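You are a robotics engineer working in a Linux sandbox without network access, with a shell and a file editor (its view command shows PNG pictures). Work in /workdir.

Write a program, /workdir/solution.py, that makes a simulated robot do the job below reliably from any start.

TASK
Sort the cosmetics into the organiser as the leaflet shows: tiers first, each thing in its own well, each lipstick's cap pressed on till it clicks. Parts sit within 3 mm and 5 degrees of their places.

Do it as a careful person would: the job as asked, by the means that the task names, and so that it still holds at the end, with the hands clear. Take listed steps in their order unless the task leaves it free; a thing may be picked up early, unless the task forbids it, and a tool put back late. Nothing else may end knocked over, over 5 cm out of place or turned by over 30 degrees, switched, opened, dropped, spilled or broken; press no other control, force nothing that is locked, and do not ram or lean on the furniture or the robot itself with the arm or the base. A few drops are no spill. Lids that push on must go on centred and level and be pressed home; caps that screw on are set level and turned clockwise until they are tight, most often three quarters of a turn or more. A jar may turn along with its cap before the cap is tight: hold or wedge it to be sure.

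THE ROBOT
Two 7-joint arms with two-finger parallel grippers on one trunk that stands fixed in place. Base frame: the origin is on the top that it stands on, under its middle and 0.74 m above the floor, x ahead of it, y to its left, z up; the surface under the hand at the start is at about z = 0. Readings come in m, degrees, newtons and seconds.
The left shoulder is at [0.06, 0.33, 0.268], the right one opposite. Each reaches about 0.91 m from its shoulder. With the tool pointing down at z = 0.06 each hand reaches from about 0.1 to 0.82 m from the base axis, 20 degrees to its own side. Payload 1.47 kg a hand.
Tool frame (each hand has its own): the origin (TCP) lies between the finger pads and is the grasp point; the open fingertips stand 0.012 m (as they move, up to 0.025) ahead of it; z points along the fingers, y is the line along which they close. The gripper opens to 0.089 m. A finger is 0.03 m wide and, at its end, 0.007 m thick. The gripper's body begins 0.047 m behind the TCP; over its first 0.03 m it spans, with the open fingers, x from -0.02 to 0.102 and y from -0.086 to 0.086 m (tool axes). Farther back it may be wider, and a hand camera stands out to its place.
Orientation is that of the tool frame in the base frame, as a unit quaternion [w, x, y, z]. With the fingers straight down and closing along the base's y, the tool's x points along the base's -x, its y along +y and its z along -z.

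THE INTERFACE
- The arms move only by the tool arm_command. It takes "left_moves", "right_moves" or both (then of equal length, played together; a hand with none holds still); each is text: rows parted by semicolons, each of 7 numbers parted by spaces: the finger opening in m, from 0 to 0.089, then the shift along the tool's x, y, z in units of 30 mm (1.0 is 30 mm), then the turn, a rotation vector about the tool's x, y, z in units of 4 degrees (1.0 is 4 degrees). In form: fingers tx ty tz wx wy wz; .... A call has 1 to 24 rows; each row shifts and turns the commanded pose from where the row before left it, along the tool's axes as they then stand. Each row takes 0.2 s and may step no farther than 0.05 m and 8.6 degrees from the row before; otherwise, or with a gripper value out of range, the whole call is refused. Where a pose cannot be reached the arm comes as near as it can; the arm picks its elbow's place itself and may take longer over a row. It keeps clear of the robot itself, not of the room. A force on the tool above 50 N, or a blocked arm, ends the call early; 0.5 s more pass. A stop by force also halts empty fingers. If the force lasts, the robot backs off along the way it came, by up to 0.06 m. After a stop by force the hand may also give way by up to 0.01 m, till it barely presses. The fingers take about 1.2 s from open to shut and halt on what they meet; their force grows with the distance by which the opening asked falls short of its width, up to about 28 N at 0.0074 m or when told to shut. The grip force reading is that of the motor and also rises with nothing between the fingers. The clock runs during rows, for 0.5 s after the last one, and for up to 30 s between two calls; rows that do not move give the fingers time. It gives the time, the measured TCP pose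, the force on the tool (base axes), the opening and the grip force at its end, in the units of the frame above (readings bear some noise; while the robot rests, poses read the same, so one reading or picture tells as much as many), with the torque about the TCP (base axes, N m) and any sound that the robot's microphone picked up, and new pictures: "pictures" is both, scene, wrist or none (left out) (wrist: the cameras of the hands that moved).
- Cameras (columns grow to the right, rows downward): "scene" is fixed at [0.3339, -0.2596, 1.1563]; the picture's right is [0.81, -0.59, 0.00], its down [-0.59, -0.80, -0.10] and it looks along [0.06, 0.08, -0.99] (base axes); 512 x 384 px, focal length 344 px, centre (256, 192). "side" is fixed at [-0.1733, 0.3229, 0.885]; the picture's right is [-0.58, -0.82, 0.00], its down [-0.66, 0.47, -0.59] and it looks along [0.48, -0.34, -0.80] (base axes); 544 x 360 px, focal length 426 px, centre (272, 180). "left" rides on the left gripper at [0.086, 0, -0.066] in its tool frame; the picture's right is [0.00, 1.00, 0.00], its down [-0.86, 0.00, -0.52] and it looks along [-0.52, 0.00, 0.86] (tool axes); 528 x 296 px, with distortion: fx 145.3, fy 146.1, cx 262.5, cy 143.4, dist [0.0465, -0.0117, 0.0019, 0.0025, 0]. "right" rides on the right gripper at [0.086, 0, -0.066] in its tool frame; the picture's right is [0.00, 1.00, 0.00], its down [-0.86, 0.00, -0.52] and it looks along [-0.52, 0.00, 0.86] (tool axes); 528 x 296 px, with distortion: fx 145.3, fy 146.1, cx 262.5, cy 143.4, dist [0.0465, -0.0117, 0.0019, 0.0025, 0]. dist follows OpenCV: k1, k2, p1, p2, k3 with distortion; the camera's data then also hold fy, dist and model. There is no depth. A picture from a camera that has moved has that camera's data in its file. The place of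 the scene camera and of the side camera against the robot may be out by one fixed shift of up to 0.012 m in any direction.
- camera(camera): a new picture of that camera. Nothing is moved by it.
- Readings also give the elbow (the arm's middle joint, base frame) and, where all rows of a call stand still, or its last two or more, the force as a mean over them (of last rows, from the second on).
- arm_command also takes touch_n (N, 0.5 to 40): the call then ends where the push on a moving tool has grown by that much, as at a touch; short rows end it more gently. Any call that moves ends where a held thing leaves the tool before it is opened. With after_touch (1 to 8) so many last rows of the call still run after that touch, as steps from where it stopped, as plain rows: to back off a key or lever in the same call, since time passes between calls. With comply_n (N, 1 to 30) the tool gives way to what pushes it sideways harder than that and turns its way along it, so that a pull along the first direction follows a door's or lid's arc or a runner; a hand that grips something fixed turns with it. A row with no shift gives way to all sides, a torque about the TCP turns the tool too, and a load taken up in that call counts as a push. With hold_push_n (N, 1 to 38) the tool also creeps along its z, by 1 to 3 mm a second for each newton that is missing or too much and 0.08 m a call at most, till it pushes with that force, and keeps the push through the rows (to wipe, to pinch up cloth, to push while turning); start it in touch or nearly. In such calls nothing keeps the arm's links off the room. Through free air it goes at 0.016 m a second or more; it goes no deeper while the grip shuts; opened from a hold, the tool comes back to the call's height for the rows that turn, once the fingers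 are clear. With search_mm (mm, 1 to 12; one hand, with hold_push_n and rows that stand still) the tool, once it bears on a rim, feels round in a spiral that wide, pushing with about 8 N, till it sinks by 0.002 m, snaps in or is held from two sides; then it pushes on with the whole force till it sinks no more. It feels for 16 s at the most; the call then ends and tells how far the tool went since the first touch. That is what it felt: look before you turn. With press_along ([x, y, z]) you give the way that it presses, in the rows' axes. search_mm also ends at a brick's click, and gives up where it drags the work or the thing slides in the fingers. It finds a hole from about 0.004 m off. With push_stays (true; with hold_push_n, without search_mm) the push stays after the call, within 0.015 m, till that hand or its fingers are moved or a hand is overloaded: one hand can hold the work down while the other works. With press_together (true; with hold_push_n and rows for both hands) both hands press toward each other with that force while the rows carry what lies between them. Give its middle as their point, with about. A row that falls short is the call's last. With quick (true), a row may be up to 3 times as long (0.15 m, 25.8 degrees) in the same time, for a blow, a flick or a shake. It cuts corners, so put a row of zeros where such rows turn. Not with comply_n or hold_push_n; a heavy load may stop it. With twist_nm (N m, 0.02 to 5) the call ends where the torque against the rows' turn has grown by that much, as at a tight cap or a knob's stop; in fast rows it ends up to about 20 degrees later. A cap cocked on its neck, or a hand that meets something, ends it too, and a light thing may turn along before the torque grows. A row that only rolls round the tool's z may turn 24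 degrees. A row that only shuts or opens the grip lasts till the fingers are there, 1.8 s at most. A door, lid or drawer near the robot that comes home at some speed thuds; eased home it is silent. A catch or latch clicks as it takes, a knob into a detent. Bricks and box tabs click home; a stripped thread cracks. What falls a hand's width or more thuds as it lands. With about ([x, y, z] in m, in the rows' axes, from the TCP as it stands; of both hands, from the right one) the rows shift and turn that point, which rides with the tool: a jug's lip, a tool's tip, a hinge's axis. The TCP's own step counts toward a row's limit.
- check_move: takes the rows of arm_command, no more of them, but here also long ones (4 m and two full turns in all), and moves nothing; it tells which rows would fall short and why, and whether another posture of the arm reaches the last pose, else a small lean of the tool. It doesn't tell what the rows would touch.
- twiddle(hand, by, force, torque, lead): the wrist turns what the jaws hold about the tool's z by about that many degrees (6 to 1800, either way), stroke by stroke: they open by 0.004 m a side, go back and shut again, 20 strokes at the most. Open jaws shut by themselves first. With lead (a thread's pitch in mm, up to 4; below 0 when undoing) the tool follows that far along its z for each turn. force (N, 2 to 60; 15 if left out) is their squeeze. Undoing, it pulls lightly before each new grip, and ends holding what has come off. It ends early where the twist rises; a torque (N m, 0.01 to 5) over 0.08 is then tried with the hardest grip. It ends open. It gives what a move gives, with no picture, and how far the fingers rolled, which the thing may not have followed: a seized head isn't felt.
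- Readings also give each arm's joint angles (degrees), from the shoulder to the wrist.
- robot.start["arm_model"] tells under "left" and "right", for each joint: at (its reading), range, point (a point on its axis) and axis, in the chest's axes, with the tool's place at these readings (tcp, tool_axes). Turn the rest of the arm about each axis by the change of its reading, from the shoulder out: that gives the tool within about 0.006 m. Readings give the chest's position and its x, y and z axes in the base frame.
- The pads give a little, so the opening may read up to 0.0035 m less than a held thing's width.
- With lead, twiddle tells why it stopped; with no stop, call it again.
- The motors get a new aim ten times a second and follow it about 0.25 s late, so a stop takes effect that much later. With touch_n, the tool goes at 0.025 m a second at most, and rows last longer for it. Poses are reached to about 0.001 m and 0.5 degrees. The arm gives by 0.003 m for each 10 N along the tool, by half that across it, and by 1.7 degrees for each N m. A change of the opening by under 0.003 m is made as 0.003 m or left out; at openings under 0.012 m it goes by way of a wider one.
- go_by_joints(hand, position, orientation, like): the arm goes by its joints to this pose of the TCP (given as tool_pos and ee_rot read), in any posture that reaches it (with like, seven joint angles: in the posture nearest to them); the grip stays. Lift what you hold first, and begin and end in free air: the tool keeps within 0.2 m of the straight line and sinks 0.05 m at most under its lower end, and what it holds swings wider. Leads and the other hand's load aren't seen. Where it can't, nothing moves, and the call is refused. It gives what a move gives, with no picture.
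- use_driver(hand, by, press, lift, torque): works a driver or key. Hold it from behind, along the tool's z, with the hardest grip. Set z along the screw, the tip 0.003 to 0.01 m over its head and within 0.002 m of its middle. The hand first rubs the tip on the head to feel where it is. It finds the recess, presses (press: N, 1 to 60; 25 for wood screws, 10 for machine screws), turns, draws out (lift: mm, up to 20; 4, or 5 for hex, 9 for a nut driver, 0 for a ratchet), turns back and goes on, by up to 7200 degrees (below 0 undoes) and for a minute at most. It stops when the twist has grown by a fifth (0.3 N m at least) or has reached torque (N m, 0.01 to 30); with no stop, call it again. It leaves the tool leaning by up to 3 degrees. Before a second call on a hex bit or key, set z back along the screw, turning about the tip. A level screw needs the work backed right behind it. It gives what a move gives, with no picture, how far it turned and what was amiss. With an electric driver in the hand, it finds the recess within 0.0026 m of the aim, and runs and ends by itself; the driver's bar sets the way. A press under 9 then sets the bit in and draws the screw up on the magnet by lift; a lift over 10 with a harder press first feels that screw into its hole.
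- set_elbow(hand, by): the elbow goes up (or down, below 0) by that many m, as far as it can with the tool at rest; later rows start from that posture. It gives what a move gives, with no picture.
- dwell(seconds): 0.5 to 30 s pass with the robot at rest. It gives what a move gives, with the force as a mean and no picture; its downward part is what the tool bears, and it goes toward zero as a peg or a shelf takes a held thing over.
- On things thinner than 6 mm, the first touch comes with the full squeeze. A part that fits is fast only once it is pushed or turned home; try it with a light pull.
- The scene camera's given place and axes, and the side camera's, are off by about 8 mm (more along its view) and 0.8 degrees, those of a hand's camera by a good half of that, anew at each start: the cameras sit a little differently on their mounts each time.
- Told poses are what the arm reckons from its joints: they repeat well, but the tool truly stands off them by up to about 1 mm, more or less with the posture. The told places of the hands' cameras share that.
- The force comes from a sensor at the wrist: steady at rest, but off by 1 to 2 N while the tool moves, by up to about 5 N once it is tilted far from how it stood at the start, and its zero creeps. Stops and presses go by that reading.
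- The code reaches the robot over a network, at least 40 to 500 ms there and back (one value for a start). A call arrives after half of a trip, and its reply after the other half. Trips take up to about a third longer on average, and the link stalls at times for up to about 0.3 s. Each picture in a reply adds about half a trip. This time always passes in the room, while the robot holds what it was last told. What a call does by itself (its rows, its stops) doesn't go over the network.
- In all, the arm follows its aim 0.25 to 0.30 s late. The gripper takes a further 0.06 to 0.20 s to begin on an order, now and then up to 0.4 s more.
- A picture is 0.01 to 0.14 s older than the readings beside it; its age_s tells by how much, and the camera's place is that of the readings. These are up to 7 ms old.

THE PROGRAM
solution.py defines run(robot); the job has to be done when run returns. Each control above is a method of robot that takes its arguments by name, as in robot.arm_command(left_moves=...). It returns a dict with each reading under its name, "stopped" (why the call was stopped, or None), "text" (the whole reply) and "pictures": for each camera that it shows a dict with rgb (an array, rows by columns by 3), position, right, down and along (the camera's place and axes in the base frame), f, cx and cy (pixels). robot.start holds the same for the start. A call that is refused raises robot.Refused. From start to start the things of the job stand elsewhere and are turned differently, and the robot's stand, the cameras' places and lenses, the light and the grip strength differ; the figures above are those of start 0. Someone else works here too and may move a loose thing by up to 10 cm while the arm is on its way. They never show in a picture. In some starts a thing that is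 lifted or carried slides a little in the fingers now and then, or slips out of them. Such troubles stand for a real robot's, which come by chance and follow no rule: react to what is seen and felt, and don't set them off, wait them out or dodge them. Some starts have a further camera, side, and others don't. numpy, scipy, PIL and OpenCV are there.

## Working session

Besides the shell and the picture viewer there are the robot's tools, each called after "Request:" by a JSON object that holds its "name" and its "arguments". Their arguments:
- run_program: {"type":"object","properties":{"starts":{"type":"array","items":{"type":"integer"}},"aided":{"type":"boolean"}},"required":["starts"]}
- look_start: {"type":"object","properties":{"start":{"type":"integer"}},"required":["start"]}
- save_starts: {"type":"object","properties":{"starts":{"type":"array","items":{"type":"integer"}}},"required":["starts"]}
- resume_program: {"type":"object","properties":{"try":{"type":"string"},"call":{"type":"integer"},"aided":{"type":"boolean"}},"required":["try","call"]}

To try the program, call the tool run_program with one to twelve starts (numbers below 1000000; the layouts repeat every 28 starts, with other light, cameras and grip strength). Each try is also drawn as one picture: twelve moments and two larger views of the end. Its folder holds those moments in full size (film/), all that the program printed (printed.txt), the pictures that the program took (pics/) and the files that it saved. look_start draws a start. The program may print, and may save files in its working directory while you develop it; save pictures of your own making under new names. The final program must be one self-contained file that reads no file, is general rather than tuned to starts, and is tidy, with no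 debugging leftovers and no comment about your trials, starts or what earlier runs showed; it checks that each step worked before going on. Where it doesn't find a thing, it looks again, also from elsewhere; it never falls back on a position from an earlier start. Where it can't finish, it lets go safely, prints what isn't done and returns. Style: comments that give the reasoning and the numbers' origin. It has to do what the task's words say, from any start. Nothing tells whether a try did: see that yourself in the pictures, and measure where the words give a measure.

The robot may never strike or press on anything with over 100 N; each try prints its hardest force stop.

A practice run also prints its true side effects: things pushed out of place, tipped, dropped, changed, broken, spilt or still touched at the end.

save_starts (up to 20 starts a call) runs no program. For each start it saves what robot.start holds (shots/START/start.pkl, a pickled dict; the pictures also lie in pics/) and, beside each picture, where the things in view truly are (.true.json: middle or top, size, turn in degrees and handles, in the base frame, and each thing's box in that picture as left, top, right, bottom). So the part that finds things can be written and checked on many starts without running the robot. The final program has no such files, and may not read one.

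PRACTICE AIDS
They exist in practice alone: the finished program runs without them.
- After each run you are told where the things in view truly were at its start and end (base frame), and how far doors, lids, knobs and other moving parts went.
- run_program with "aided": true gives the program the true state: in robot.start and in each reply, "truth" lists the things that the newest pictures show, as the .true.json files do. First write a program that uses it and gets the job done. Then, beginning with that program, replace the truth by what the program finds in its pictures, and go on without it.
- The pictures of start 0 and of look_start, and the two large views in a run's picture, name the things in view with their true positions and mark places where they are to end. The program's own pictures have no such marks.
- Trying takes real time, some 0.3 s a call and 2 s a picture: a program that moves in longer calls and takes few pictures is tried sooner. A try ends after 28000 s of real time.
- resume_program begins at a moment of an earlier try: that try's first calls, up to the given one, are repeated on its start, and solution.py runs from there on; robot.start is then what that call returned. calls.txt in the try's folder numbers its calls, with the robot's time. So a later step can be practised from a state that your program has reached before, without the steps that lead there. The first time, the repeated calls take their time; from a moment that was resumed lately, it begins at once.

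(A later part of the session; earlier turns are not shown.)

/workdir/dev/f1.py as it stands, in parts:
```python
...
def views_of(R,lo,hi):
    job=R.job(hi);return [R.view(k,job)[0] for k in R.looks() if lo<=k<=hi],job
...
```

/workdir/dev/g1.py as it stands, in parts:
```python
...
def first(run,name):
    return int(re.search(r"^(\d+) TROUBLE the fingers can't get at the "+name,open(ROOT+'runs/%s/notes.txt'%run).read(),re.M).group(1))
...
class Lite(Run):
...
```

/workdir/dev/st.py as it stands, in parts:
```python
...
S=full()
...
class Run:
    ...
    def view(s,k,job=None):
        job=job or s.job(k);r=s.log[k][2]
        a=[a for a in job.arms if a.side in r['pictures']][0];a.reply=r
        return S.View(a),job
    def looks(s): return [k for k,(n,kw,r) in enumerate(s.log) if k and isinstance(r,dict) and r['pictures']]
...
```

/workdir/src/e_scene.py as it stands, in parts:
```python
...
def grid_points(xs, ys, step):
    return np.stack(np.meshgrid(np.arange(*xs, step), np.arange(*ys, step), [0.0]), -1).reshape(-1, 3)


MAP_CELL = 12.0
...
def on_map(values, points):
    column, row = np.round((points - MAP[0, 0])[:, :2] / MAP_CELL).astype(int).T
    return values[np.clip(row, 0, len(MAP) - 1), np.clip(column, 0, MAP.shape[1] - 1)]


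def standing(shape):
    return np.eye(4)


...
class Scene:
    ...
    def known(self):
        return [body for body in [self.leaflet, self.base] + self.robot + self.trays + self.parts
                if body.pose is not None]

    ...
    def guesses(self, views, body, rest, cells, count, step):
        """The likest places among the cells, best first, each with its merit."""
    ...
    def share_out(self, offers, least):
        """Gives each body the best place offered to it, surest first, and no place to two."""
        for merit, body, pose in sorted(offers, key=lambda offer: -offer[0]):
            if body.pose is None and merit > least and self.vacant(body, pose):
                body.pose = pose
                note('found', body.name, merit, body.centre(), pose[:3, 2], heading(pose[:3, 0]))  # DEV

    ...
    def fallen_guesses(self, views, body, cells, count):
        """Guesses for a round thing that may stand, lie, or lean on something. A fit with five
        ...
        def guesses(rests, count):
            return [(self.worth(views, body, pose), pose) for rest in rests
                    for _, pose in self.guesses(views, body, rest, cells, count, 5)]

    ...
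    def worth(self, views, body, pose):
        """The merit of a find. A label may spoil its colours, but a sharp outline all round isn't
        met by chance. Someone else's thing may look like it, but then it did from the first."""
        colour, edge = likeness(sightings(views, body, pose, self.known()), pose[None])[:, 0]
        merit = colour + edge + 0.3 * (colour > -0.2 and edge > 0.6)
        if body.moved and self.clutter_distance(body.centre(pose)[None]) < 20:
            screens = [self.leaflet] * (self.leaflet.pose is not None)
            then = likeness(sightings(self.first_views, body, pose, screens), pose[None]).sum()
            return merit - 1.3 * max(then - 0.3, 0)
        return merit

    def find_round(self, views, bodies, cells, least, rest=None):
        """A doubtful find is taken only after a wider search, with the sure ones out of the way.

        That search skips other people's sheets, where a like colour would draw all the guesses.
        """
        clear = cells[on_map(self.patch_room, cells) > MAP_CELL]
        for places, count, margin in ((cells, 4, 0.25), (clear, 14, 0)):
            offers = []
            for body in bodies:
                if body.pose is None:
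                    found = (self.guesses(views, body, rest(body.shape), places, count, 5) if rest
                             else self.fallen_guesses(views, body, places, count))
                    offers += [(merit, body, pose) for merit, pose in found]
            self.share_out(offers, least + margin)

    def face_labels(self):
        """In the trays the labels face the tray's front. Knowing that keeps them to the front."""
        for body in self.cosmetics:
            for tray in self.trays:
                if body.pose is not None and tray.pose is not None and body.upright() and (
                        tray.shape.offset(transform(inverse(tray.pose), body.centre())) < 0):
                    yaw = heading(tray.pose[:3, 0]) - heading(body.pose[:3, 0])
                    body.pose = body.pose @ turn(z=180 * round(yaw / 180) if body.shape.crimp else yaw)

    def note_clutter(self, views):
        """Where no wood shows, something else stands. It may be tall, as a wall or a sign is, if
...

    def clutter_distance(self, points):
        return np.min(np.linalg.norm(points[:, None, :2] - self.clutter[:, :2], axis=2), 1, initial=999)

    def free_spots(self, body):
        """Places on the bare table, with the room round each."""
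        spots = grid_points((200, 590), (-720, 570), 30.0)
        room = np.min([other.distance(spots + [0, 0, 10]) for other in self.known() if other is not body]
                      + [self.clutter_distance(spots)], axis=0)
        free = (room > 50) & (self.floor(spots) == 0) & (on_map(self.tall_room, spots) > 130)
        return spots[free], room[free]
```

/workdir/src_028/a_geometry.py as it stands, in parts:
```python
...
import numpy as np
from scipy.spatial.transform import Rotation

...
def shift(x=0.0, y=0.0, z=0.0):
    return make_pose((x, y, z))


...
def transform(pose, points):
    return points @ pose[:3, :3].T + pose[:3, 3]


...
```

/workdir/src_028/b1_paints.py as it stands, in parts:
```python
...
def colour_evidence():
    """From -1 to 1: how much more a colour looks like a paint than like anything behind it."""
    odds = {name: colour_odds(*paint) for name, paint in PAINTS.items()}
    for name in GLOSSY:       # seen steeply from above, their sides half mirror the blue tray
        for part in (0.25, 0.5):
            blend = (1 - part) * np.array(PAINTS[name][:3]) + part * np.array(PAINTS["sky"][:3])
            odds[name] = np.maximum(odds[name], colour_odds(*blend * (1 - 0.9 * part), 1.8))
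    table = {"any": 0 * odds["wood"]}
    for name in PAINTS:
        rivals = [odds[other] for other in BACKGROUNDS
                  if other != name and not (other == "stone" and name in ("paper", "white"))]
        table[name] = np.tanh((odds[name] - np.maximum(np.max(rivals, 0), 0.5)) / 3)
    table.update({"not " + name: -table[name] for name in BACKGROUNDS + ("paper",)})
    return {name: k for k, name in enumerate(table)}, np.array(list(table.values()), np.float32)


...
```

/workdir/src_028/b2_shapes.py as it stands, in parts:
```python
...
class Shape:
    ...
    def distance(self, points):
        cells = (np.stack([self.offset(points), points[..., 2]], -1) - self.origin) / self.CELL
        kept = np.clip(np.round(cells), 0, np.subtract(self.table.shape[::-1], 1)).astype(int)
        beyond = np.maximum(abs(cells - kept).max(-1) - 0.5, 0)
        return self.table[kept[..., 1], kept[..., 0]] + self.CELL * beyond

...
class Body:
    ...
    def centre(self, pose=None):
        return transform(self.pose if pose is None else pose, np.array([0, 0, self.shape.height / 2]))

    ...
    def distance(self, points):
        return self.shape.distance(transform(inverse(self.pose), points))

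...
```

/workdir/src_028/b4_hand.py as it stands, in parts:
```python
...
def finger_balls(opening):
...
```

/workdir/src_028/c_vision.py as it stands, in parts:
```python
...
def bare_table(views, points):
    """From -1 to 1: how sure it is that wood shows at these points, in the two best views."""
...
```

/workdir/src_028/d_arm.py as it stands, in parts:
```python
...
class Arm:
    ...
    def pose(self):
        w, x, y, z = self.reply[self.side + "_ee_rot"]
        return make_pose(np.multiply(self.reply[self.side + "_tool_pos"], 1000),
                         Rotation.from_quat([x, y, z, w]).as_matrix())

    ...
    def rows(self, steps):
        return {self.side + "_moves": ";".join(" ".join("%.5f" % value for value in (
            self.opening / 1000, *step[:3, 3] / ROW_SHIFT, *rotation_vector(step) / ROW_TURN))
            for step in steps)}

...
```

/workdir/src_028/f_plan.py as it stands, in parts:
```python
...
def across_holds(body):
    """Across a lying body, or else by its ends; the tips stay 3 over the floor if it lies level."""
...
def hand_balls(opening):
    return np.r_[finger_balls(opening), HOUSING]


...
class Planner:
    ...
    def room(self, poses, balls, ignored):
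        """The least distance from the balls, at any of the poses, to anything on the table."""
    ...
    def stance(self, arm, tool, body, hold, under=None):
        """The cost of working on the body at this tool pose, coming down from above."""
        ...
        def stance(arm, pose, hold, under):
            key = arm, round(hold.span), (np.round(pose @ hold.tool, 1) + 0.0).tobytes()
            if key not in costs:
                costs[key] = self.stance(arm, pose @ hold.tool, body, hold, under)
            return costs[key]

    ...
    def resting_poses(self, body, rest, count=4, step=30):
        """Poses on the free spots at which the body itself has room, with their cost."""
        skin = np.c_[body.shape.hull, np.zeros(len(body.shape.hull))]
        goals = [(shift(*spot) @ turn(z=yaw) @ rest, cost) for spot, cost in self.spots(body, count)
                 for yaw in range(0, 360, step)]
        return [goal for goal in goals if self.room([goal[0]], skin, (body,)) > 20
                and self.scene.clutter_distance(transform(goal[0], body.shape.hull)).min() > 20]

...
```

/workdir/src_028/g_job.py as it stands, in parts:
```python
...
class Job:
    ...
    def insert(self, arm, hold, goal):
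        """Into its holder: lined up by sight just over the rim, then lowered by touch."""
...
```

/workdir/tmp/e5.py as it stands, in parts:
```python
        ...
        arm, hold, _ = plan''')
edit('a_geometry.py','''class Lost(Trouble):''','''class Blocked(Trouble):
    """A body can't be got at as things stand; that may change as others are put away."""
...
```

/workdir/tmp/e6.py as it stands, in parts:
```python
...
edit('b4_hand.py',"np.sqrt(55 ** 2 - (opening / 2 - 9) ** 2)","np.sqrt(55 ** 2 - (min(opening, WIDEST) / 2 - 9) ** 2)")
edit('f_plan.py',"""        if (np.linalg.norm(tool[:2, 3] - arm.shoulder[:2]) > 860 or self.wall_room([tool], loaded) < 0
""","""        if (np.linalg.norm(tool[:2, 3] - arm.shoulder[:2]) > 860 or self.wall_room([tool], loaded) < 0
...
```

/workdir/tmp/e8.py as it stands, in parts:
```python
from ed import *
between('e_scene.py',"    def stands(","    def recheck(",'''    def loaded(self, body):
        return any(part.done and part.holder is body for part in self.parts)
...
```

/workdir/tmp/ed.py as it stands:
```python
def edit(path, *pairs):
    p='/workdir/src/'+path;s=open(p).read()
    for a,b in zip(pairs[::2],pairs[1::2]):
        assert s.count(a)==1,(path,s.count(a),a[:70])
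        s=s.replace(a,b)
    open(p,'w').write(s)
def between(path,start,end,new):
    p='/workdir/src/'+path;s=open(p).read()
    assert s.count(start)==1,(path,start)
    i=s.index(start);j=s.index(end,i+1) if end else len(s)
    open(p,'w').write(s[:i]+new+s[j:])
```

View /workdir/tmp/b.png

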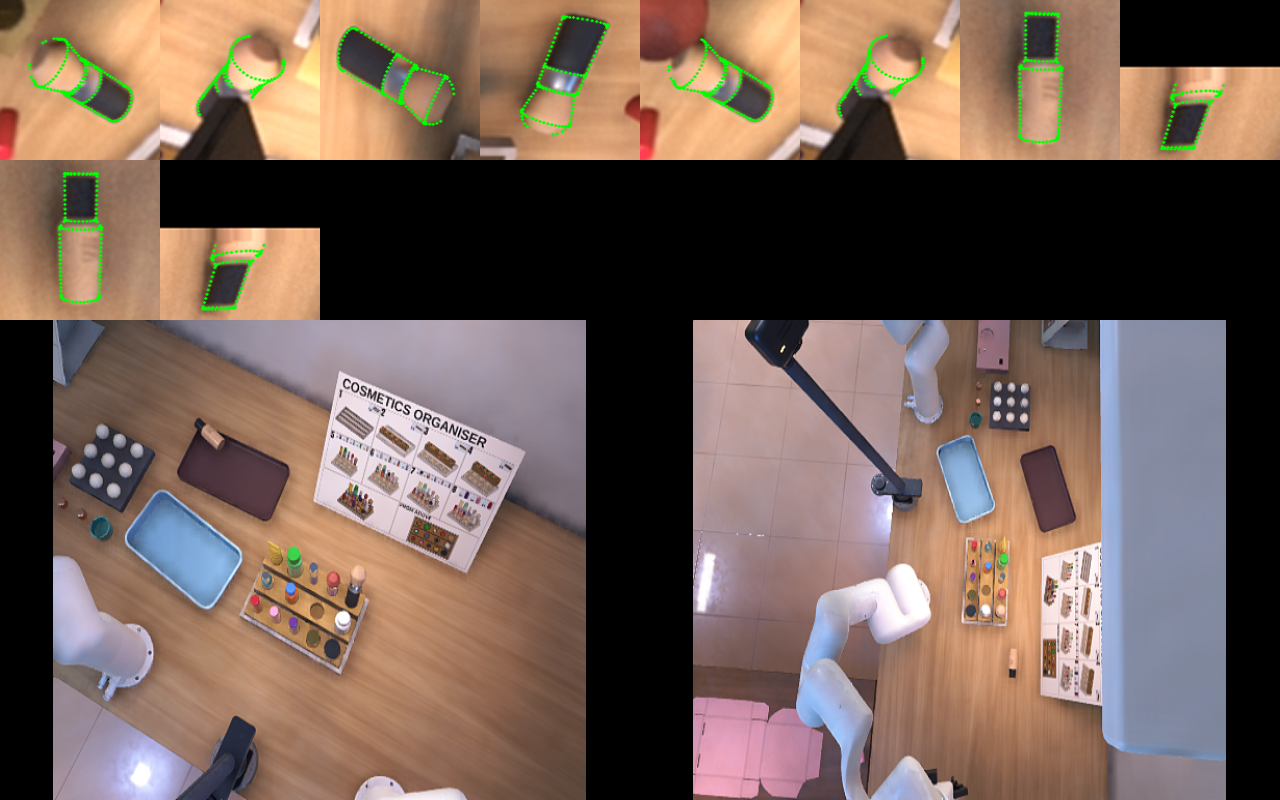

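```bash
cd /workdir/tmp; python3 - <<'E'
from ed import *
edit('b1_paints.py','''    table.update({"not "''','''    for name in ("beige", "peach"):      # in full light they can't be told from wood
        table[name] = np.maximum(table[name], np.minimum(np.maximum(table["wood"], table["ochre"]), 0))
    table.update({"not "''')
between('e_scene.py',"    def find_round(","    def face_labels(",'''    def newly_covered(self, views, cells):
        """The cells near where something unknown has come to hide the wood."""
        points = cells[bare_table(views, cells + [0, 0, 12]) < -0.3] + [0, 0, 12]
        for body in self.known():
            points = points[body.distance(points) > 10]
        return cells[nearest(cells, points[nearest(points, self.clutter) > 20]) < 35]

    def find_round(self, views, bodies, cells, least, rest=None):
        """A doubtful find is taken only after a wider search, with the sure ones out of the way.

        That search skips other people's sheets, where a like colour would draw all the guesses.
        """
        searches = [(cells, 4, 0.25), (cells[on_map(self.patch_room, cells) > MAP_CELL], 14, 0)]
        if not rest:
            searches.insert(1, (self.newly_covered(views, cells), 8, 0.1))
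        for places, count, margin in searches:
            offers = []
            for body in bodies:
                if body.pose is None:
                    found = (self.guesses(views, body, rest(body.shape), places, count, 5) if rest
                             else self.fallen_guesses(views, body, places, count))
                    offers += [(merit, body, pose) for merit, pose in found]
            self.share_out(offers, least + margin)

''')
edit('e_scene.py','''    def clutter_distance(self, points):
        return np.min(np.linalg.norm(points[:, None, :2] - self.clutter[:, :2], axis=2), 1, initial=999)

''','',"self.clutter_distance(body.centre(pose)[None])","nearest(body.centre(pose), self.clutter)","[self.clutter_distance(spots)]","[nearest(spots, self.clutter)]",
'''def standing(shape):''','''def nearest(points, others):
    """How far it is across the table from each point to the nearest of the others."""
    return KDTree(others[:, :2]).query(points[..., :2])[0]


def standing(shape):''')
edit('f_plan.py',"self.scene.clutter_distance(transform(goal[0], body.shape.hull)).min()","nearest(transform(goal[0], body.shape.hull), self.scene.clutter).min()")
edit('a_geometry.py',"from scipy.spatial.transform","from scipy.spatial import KDTree\nfrom scipy.spatial.transform")
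E
cd ..; python3 build.py; python3 -c "
from scipy.spatial import KDTree;import numpy as np;print(KDTree(np.zeros((0,2))).query(np.ones((2,2)))[0],KDTree(np.ones((3,2))).query(np.ones((0,2)))[0],KDTree(np.ones((3,2))).query(np.ones(2))[0])"; cd dev; cat > g9.py <<'E'
from f4 import *
import re
S.note=lambda *a:None
for run,name,a,z,mid,rad in [('028_start57','kabuki',679,778,0,1e9),('028_start58','foundation',1640,1742,0,1e9),('028_start61','kabuki',530,560,(378,-107),180),('027_start73','kabuki',589,620,(389,-160),180),('028_start58','pink cap',460,560,0,1e9),('028_start58','foundation',1491,1519,(488,143),180)]:
    R=Run(run);views,job=views_of(R,a,z);sc=job.scene;b=sc.by[name];b.pose=None;b.moved=True
    j0=R.job(110);sc.first_views=[R.view(k,job)[0] for k in R.looks()[:20]];j0.scene.note_clutter(sc.first_views);sc.clutter,sc.patch_room=j0.scene.clutter,j0.scene.patch_room
    cells=S.grid_points(*sc.REACHED,5.0);cells=cells[np.linalg.norm(cells[:,:2]-mid,axis=1)<rad];O=[];so=sc.share_out
    def spy(of,least):
        O.append(['%.2f %s'%(m,b.centre(p).round(0)) for m,_,p in sorted(of,key=lambda o:-o[0])[:1]]);so(of,least)
    sc.share_out=spy;t=time.time();sc.find_round(views,[b],cells,0.85)
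    print(run,name,len(views),len(sc.newly_covered(views,cells)),O,b.pose is not None and (b.centre().round(0),b.pose[:3,2].round(2)),'%.0fs'%(time.time()-t),flush=True)
E
cat > g10.py <<'E'
from g1 import *
def why(job,b,holds):
    P=job.planner;sc=job.scene;rows=[]
    for h in holds:
        t=b.pose@h.tool;balls=S.hand_balls(h.span+5)
        per={o.name:P.room([S.shift(z=z)@t for z in (4,25,50,80,120)],balls,[x for x in sc.known() if x is not o]) for o in sc.known() if o is not b}
        w=min(per,key=per.get);rows.append((per[w],w,[round(float(P.stance(a,t,b,h)),1) for a in job.arms],t[:3,2].round(2),round(h.span),round(P.room([S.shift(z=1.5)@t],S.finger_balls(h.width),(b,)),1)))
    for r in sorted(rows,key=lambda r:-r[0])[:3]: print('   %.1f'%r[0],*r[1:])
CASES=[('028_start50','cologne'),('028_start50','primer'),('028_start60','purple cap'),('028_start61','foundation'),('028_start57','glitter')]
if __name__=='__main__':
  for run,name in CASES:
    job=Lite(run).job(first(run,name));job.scene.wall=780;b=job.scene.by[name];print(name,b.centre().round(0),b.pose[:3,2].round(2));why(job,b,S.across_holds(b))
E
export OMP_NUM_THREADS=1; python3 g10.py > ../tmp/o1.txt 2>&1 & python3 g9.py; wait; cat ../tmp/o1.txt
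```

```text
2402 lines
[inf inf] [] 0.0
028_start57 kabuki 20 1381 [['0.74 [38. -4. 42.]'], ['0.69 [ 468. -219.   18.]'], ['0.74 [38. -4. 42.]']] False 53s
028_start58 foundation 19 1030 [['0.56 [39. 21. 47.]'], ['0.60 [297. 371.  16.]'], ['0.56 [39. 21. 47.]']] False 47s
028_start61 kabuki 7 0 [['0.84 [ 391. -102.   98.]'], [], ['0.84 [ 391. -102.   98.]']] False 23s
027_start73 kabuki 8 0 [['1.03 [ 384. -190.  106.]'], [], ['1.03 [ 384. -190.  106.]']] (array([ 384., -190.,  106.]), array([0., 0., 1.])) 28s
028_start58 pink cap 18 1208 [['0.25 [271. 523.  21.]'], ['0.12 [  91. -749.   10.]'], ['1.48 [526.  15.  25.]']] False 34s
028_start58 foundation 5 406 [['0.80 [501. 291.  47.]'], ['1.07 [358.  49.  16.]'], []] (array([358.,  49.,  16.]), array([-0.02,  1.  , -0.01])) 11s
cologne [202.  -5.  16.] [ 0.84 -0.55  0.  ]
   -7.1 purple lipstick [inf, inf] [ 0.59 -0.39 -0.71] 25 -9.6
   -7.6 wax [inf, inf] [ 0.35 -0.23 -0.91] 25 -5.6
   -7.6 wax [inf, inf] [ 0.35 -0.23 -0.91] 25 -5.6
primer [ 133. -291.   14.] [ 0.79 -0.61  0.  ]
   99.0 leaflet [inf, inf] [ 0. -0. -1.] 28 -51.0
   99.0 leaflet [inf, inf] [ 0.34 -0.26 -0.91] 28 -51.0
   99.0 leaflet [inf, inf] [ 0.34 -0.26 -0.91] 28 -51.0
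purple cap [ 303. -342.   64.] [-0.13 -0.97  0.23]
   -1.6 milk [inf, inf] [ 0.68 -0.25 -0.69] 42 -3.1
   -2.6 milk [inf, inf] [ 0.39 -0.26 -0.88] 42 -4.1
   -2.6 milk [inf, inf] [ 0.39 -0.26 -0.88] 42 -4.1
foundation [577. 401.  20.] [0.22 0.97 0.  ]
   2.6 dark tray [inf, inf] [-0.09 -0.41 -0.91] 32 -0.8
   2.6 dark tray [inf, inf] [-0.09 -0.41 -0.91] 32 -0.8
   2.5 dark tray [inf, inf] [-0.16 -0.69 -0.71] 32 -1.0
glitter [238. 366.  18.] [-0.21  0.98  0.  ]
   -3.1 blue tray [inf, inf] [-0. -0. -1.] 37 -2.6
   -3.1 blue tray [inf, inf] [ 0.  0. -1.] 37 -2.6
   -3.6 pink lipstick [inf, inf] [-0.15  0.69 -0.71] 31 -2.6
```

```bash
cd /workdir; wc -l src/*; cat build.py; cat src/a_geometry.py src/b1_paints.py src/b2_shapes.py
```

```text
    95 src/a_geometry.py
    63 src/b1_paints.py
   157 src/b2_shapes.py
    86 src/b3_things.py
    37 src/b4_hand.py
   382 src/c_vision.py
   225 src/d_arm.py
   344 src/e_scene.py
   341 src/f_plan.py
   595 src/g_job.py
  2325 total
import glob,sys
src='\n\n'.join(open(f).read().strip('\n')+'\n' for f in sorted(glob.glob('/workdir/src/*.py')))
if 'final' in sys.argv:
    src=''.join(l for l in src.splitlines(True) if not l.rstrip().endswith('# DEV'))
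else:
    src+=open('/workdir/dev/rec.py').read()
    if len(sys.argv)>1: src+=open('/workdir/dev/drop.py').read().replace('@MODE@',sys.argv[1])
compile(src,'solution.py','exec')
open('/workdir/solution.py','w').write(src)
print(len(src.splitlines()),'lines')
"""Sorts the cosmetics into the organiser: tiers, then the rows from the back, then the caps.

Every thing has a small model (outline and colours). The hand cameras' pictures are searched for
it by colour, and its edges then give its place to a few tenths of a millimetre. The same models
tell which way of holding a thing leaves the fingers room. Each part goes through one loop: look,
grip, look, carry, look, feel it home, let go, look.

Lengths are in mm and angles in degrees, except where the robot is spoken to. A pose is a 4 x 4
matrix in the base frame.
"""
import copy
import itertools

import cv2
import numpy as np
from scipy.spatial import KDTree
from scipy.spatial.transform import Rotation


# ---------------------------------------------------------------------------------------------
# Poses
# ---------------------------------------------------------------------------------------------

def make_pose(position=(0, 0, 0), axes=None):
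    pose = np.eye(4)
    pose[:3, 3] = position
    if axes is not None:
        pose[:3, :3] = axes
    return pose


def shift(x=0.0, y=0.0, z=0.0):
    return make_pose((x, y, z))


def turn(x=0.0, y=0.0, z=0.0):
    """The pose of a rotation vector."""
    return make_pose(axes=cv2.Rodrigues(np.radians([x, y, z]))[0])


def inverse(pose):
    return make_pose(-pose[:3, 3] @ pose[:3, :3], pose[:3, :3].T)


def transform(pose, points):
    return points @ pose[:3, :3].T + pose[:3, 3]


def rotation_vector(pose):
    return np.degrees(Rotation.from_matrix(pose[:3, :3]).as_rotvec())


def heading(vector):
    return np.degrees(np.arctan2(vector[1], vector[0]))


def wrap(angle):
    return (angle + 180) % 360 - 180


def unit(vectors):
    return vectors / (np.linalg.norm(vectors, axis=-1, keepdims=True) + 1e-12)


def gap(a, b):
    """How far two poses lie apart: (distance, angle)."""
    between = inverse(a) @ b
    return np.linalg.norm(between[:3, 3]), np.linalg.norm(rotation_vector(between))


def tool_pose(position, yaw, lean=0.0):
    """Fingers down. At yaw 0 the camera is on the robot's side; a lean above 0 lowers it."""
    return shift(*position) @ turn(z=yaw) @ turn(y=180 - lean)


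def tool_yaw(pose):
    return heading(pose[:3, 1]) - 90


class Trouble(Exception):
    """A step didn't work; whoever catches this looks again and tries anew."""


class Blocked(Trouble):
    """A body can't be got at as things stand; that may change as others are put away."""


class Lost(Trouble):
    """A body isn't where it was thought to be."""

    def __init__(self, message, body):
        super().__init__(message)
        self.body = body


# ---------------------------------------------------------------------------------------------
# Colours. They are medians over many pictures, each balanced on the table's wood. The fourth
# figure is the scatter against that of the wood: small, glossy things mirror what is round them.
# ---------------------------------------------------------------------------------------------

PAINTS = {
    "wood": (150, 113, 86, 1), "ochre": (150, 112, 69, 1.2), "stone": (180, 168, 170, 1),
    "sky": (100, 135, 172, 1.5), "maroon": (62, 42, 50, 1.5), "paper": (188, 181, 190, 1),
    "red": (160, 45, 52, 2.2), "pink": (205, 130, 165, 1.8), "purple": (92, 52, 122, 2.2),
    "red bullet": (100, 35, 42, 2.2), "pink bullet": (135, 70, 94, 2),
    "purple bullet": (74, 38, 62, 2.2), "gold": (115, 102, 66, 2),
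    "yellow": (145, 111, 48, 2), "aloe": (62, 90, 62, 2.2), "green": (46, 120, 48, 2.2),
    "navy": (33, 33, 76, 2.2), "silver": (103, 105, 115, 1.3), "rose": (99, 65, 87, 1.6),
    "rust": (130, 61, 53, 1.6), "black": (39, 39, 44, 1.5), "peach": (150, 112, 91, 1.2),
    "teal": (50, 98, 110, 2), "orange": (130, 65, 45, 2.2), "blue": (49, 85, 164, 2),
    "beige": (100, 74, 61, 1.3), "white": (150, 141, 152, 1), "grey": (80, 88, 102, 1.3),
}
GLOSSY = ("red", "pink", "purple", "rose", "teal", "orange", "grey", "black")
BACKGROUNDS = ("wood", "ochre", "stone", "sky", "maroon")
# Colours are compared by brightness, warmth and greenness, taken from logarithms so that shade
# changes the first alone. Their tables are so fine that the wood spans a few cells each way.
COLOUR_AXES = np.array([[1 / 3, 1 / 3, 1 / 3], [0.5, 0, -0.5], [-0.5, 1, -0.5]])
COLOUR_START, COLOUR_STEP = np.array([2.6, -1, -0.9]), np.array([0.2, 0.03, 0.02])
COLOUR_CELLS = 17, 66, 90
BLACK_LEVEL = 8.0


def colour_codes(logs):
    cells = np.clip((logs @ COLOUR_AXES.T - COLOUR_START) / COLOUR_STEP + 0.5,
                    0, np.subtract(COLOUR_CELLS, 1)).astype(int)
    return np.ravel_multi_index(np.moveaxis(cells, -1, 0), COLOUR_CELLS)


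def colour_odds(red, green, blue, scatter):
    """The log likelihood of every colour code for a paint, in light or shade, pale or deep."""
    middle = COLOUR_AXES @ np.log(np.add([red, green, blue], BLACK_LEVEL))
    away = np.indices(COLOUR_CELLS).reshape(3, -1).T * COLOUR_STEP + COLOUR_START - middle
    paler = 0.11 * scatter * middle * [0, 1, 1]
    spread = np.diag([0.36, 0.042 * scatter, 0.021 * scatter]) ** 2 + np.outer(paler, paler)
    squares = (away @ np.linalg.inv(spread) * away).sum(1)
    return -5.5 * np.log1p(squares / 8) - 0.5 * np.log(np.linalg.det(spread))


def colour_evidence():
    """From -1 to 1: how much more a colour looks like a paint than like anything behind it."""
    odds = {name: colour_odds(*paint) for name, paint in PAINTS.items()}
    for name in GLOSSY:       # seen steeply from above, their sides half mirror the blue tray
        for part in (0.25, 0.5):
            blend = (1 - part) * np.array(PAINTS[name][:3]) + part * np.array(PAINTS["sky"][:3])
            odds[name] = np.maximum(odds[name], colour_odds(*blend * (1 - 0.9 * part), 1.8))
    table = {"any": 0 * odds["wood"]}
    for name in PAINTS:
        rivals = [odds[other] for other in BACKGROUNDS
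                  if other != name and not (other == "stone" and name in ("paper", "white"))]
        table[name] = np.tanh((odds[name] - np.maximum(np.max(rivals, 0), 0.5)) / 3)
    for name in ("beige", "peach"):      # in full light they can't be told from wood
        table[name] = np.maximum(table[name], np.minimum(np.maximum(table["wood"], table["ochre"]), 0))
    table.update({"not " + name: -table[name] for name in BACKGROUNDS + ("paper",)})
    return {name: k for k, name in enumerate(table)}, np.array(list(table.values()), np.float32)


PAINT_INDEX, EVIDENCE = colour_evidence()

# ---------------------------------------------------------------------------------------------
# Shapes
# ---------------------------------------------------------------------------------------------

class Shape:
    """A solid swept round an outline, which is a point for round things or else a rectangle.

    The profile goes up the outside and over the top. Its rows are (offset from the outline,
    height, colour from there to the next row). With a crimp, the outline is drawn out along x
    toward the top, as on a tube. Marks are further edges, each a pair of points and tangents.
    A border is a band so wide round the top's outline that must not have the top's colour.
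    """

    CELL, APRON = 0.5, 40.0     # the grid of the distance table, and how far it reaches out

    def __init__(self, profile, half=(0, 0), corner=0, crimp=0, marks=(), border=0):
        self.half, self.corner, self.crimp = np.array(half, float), corner, crimp
        self.rows = np.array([row[:2] for row in profile], float)
        self.paints = [row[2] for row in profile[:-1]]
        self.height = self.rows[:, 1].max()
        self.radius = self.rows[:, 0].max()
        self.round = not self.half.any()
        self.reach = np.hypot(np.linalg.norm(self.half) + self.radius + crimp, self.height / 2)
        self.spacing = 3.0 if self.round else 8.0
        self._make_skin(border)
        self._make_edges(marks)
        self._make_table()

    def _half_at(self, z):
        drawn = np.interp(z, [self.rows[-3, 1], self.height], [0, self.crimp]) if self.crimp else 0
        return self.half[0] + drawn, self.half[1]

    def ring(self, offset, z, count=None, spacing=None):
        """Evenly spaced points round the solid, and their level normals."""
        corner = max(self.corner + offset, 0.01)
        angles = np.radians(np.add.outer([0, 90, 180, 270], np.linspace(0, 90, 19))).ravel()
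        normals = np.c_[np.cos(angles), np.sin(angles)]
        signs = np.repeat([[1, 1], [-1, 1], [-1, -1], [1, -1]], 19, axis=0)
        loop = np.c_[signs * (np.add(self._half_at(z), offset) - corner) + corner * normals, normals]
        loop = np.r_[loop, loop[:1]]
        along = np.r_[0, np.cumsum(np.linalg.norm(np.diff(loop[:, :2], axis=0), axis=1))]
        count = count or max(3, round(along[-1] / spacing))
        stops = (np.arange(count) + 0.5) / count * along[-1]
        x, y, nx, ny = (np.interp(stops, along, column) for column in loop.T)
        return np.c_[x, y, np.full(count, z)], unit(np.c_[nx, ny, np.zeros(count)])

    def _make_skin(self, border):
        """Points spread over the surface, each with its normal, its area and its paint."""
        spacing = 4.5 if self.round else self.half.min() / 3.5
        skin, bands = [], list(zip(self.rows, self.rows[1:], self.paints))
        if border:
            bands.append((np.array([border, self.height]), np.array([1, self.height]),
                          "not " + self.paints[-1]))
        for start, end, paint in bands:
            length, (out, up) = np.linalg.norm(end - start), unit(end - start)
            count = max(1, round(length / spacing))
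            for offset, z in start + np.outer((np.arange(count) + 0.5) / count, end - start):
                points, level = self.ring(offset, z, spacing=spacing)
                area = np.linalg.norm(points[1] - points[0]) * length / count
                skin.append(np.c_[points, level * up + [0, 0, -out],
                                  np.tile([area, PAINT_INDEX[paint]], (len(points), 1))])
        skin = np.vstack(skin)
        self.skin, self.normals = skin[:, :3], skin[:, 3:6]
        self.areas, self.skin_paints = skin[:, 6], skin[:, 7].astype(int)

    def _make_edges(self, marks):
        """Rings where the paint changes or the profile bends, and the marks."""
        edges, ways = list(marks), unit(np.diff(self.rows, axis=0))
        for k in range(len(self.rows) - 1):
            if self.rows[k, 0] + self.half.min() > 0 and (
                    k == 0 or self.paints[k] != self.paints[k - 1] or ways[k] @ ways[k - 1] < 0.8):
                points, level = self.ring(*self.rows[k], spacing=self.spacing)
                edges.append((points, np.cross([0, 0, 1], level)))
        self.edge_points, self.edge_tangents = (np.vstack(part) for part in zip(*edges))
        rings = np.array([self.ring(*row, count=48)[0] for row in self.rows])
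        self.hull = rings[:, ::2].reshape(-1, 3)
        tall = (np.diff(self.rows[:, 1]) > 2.5) & self.round
        self.walls = rings[:-1][tall], rings[1:][tall]

    def _make_table(self):
        """The signed distance from the surface, over offset and height."""
        self.origin = np.array([-self.half.min(), -self.APRON])
        size = ((np.array([self.radius, self.height]) + self.APRON - self.origin) / self.CELL)
        inside = np.zeros(size[::-1].astype(int), np.uint8)
        outline = np.r_[[[self.origin[0], self.rows[0, 1]]], self.rows]
        cv2.fillPoly(inside, [np.round((outline - self.origin) / self.CELL).astype(np.int32)], 1)
        self.table = self.CELL * (cv2.distanceTransform(1 - inside, cv2.DIST_L2, 5)
                                  - cv2.distanceTransform(inside, cv2.DIST_L2, 5) + inside)

    def offset(self, points):
        half_x, half_y = self._half_at(points[..., 2])
        x, y = abs(points[..., 0]) - half_x + self.corner, abs(points[..., 1]) - half_y + self.corner
        return (np.hypot(np.maximum(x, 0), np.maximum(y, 0))
                + np.minimum(np.maximum(x, y), 0) - self.corner)

    def distance(self, points):
        cells = (np.stack([self.offset(points), points[..., 2]], -1) - self.origin) / self.CELL
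        kept = np.clip(np.round(cells), 0, np.subtract(self.table.shape[::-1], 1)).astype(int)
        beyond = np.maximum(abs(cells - kept).max(-1) - 0.5, 0)
        return self.table[kept[..., 1], kept[..., 0]] + self.CELL * beyond

    def edges(self, eye):
        """Edge points and tangents as seen from the eye: the fixed ones and the walls' outline."""
        lower, upper = self.walls
        across = np.roll(lower + upper, -1, axis=1) - np.roll(lower + upper, 1, axis=1)
        facing = (np.cross(across, upper - lower) * (eye - lower)).sum(-1)
        following = np.roll(facing, -1, axis=1)
        points, tangents = [self.edge_points], [self.edge_tangents]
        for wall, k in zip(*np.nonzero(facing * following < 0)):
            part = facing[wall, k] / (facing[wall, k] - following[wall, k])
            line = line_mark(*((1 - part) * ring[wall, k] + part * ring[wall, (k + 1) % 48]
                               for ring in (lower, upper)), spacing=self.spacing)
            points.append(line[0])
            tangents.append(line[1])
        return np.vstack(points), np.vstack(tangents)


def line_mark(start, end, spacing):
    way = np.subtract(end, start)
    count = max(1, round(np.linalg.norm(way) / spacing))
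    return start + np.outer((np.arange(count) + 0.5) / count, way), np.tile(unit(way), (count, 1))


def circle_mark(x, z, radius):
    angles = np.linspace(0, 2 * np.pi, 20, endpoint=False)
    out = np.c_[np.cos(angles), np.sin(angles), 0 * angles]
    return [x, 0, z] + radius * out, np.cross([0, 0, 1], out)


class Body:
    """A thing of the job: its shape, and its pose once it has been found."""

    def __init__(self, name, shape, holder=None, seat=None):
        self.name, self.shape = name, shape
        self.holder, self.seat = holder, seat    # the body that it belongs in, and its pose in that
        self.pose = None
        self.doubt = 4.0                         # how far the pose may be out
        self.last_place = None                   # where it was when it went missing
        self.moved = False                       # whether it has gone missing since it was first seen
        self.done = False

    def centre(self, pose=None):
        return transform(self.pose if pose is None else pose, np.array([0, 0, self.shape.height / 2]))

    def top(self):
        return transform(self.pose, self.shape.hull)[:, 2].max()

    def distance(self, points):
        return self.shape.distance(transform(inverse(self.pose), points))

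    def upright(self):
        return self.pose[2, 2] > 0.7

    def home(self):
        return self.holder.pose @ self.seat
```

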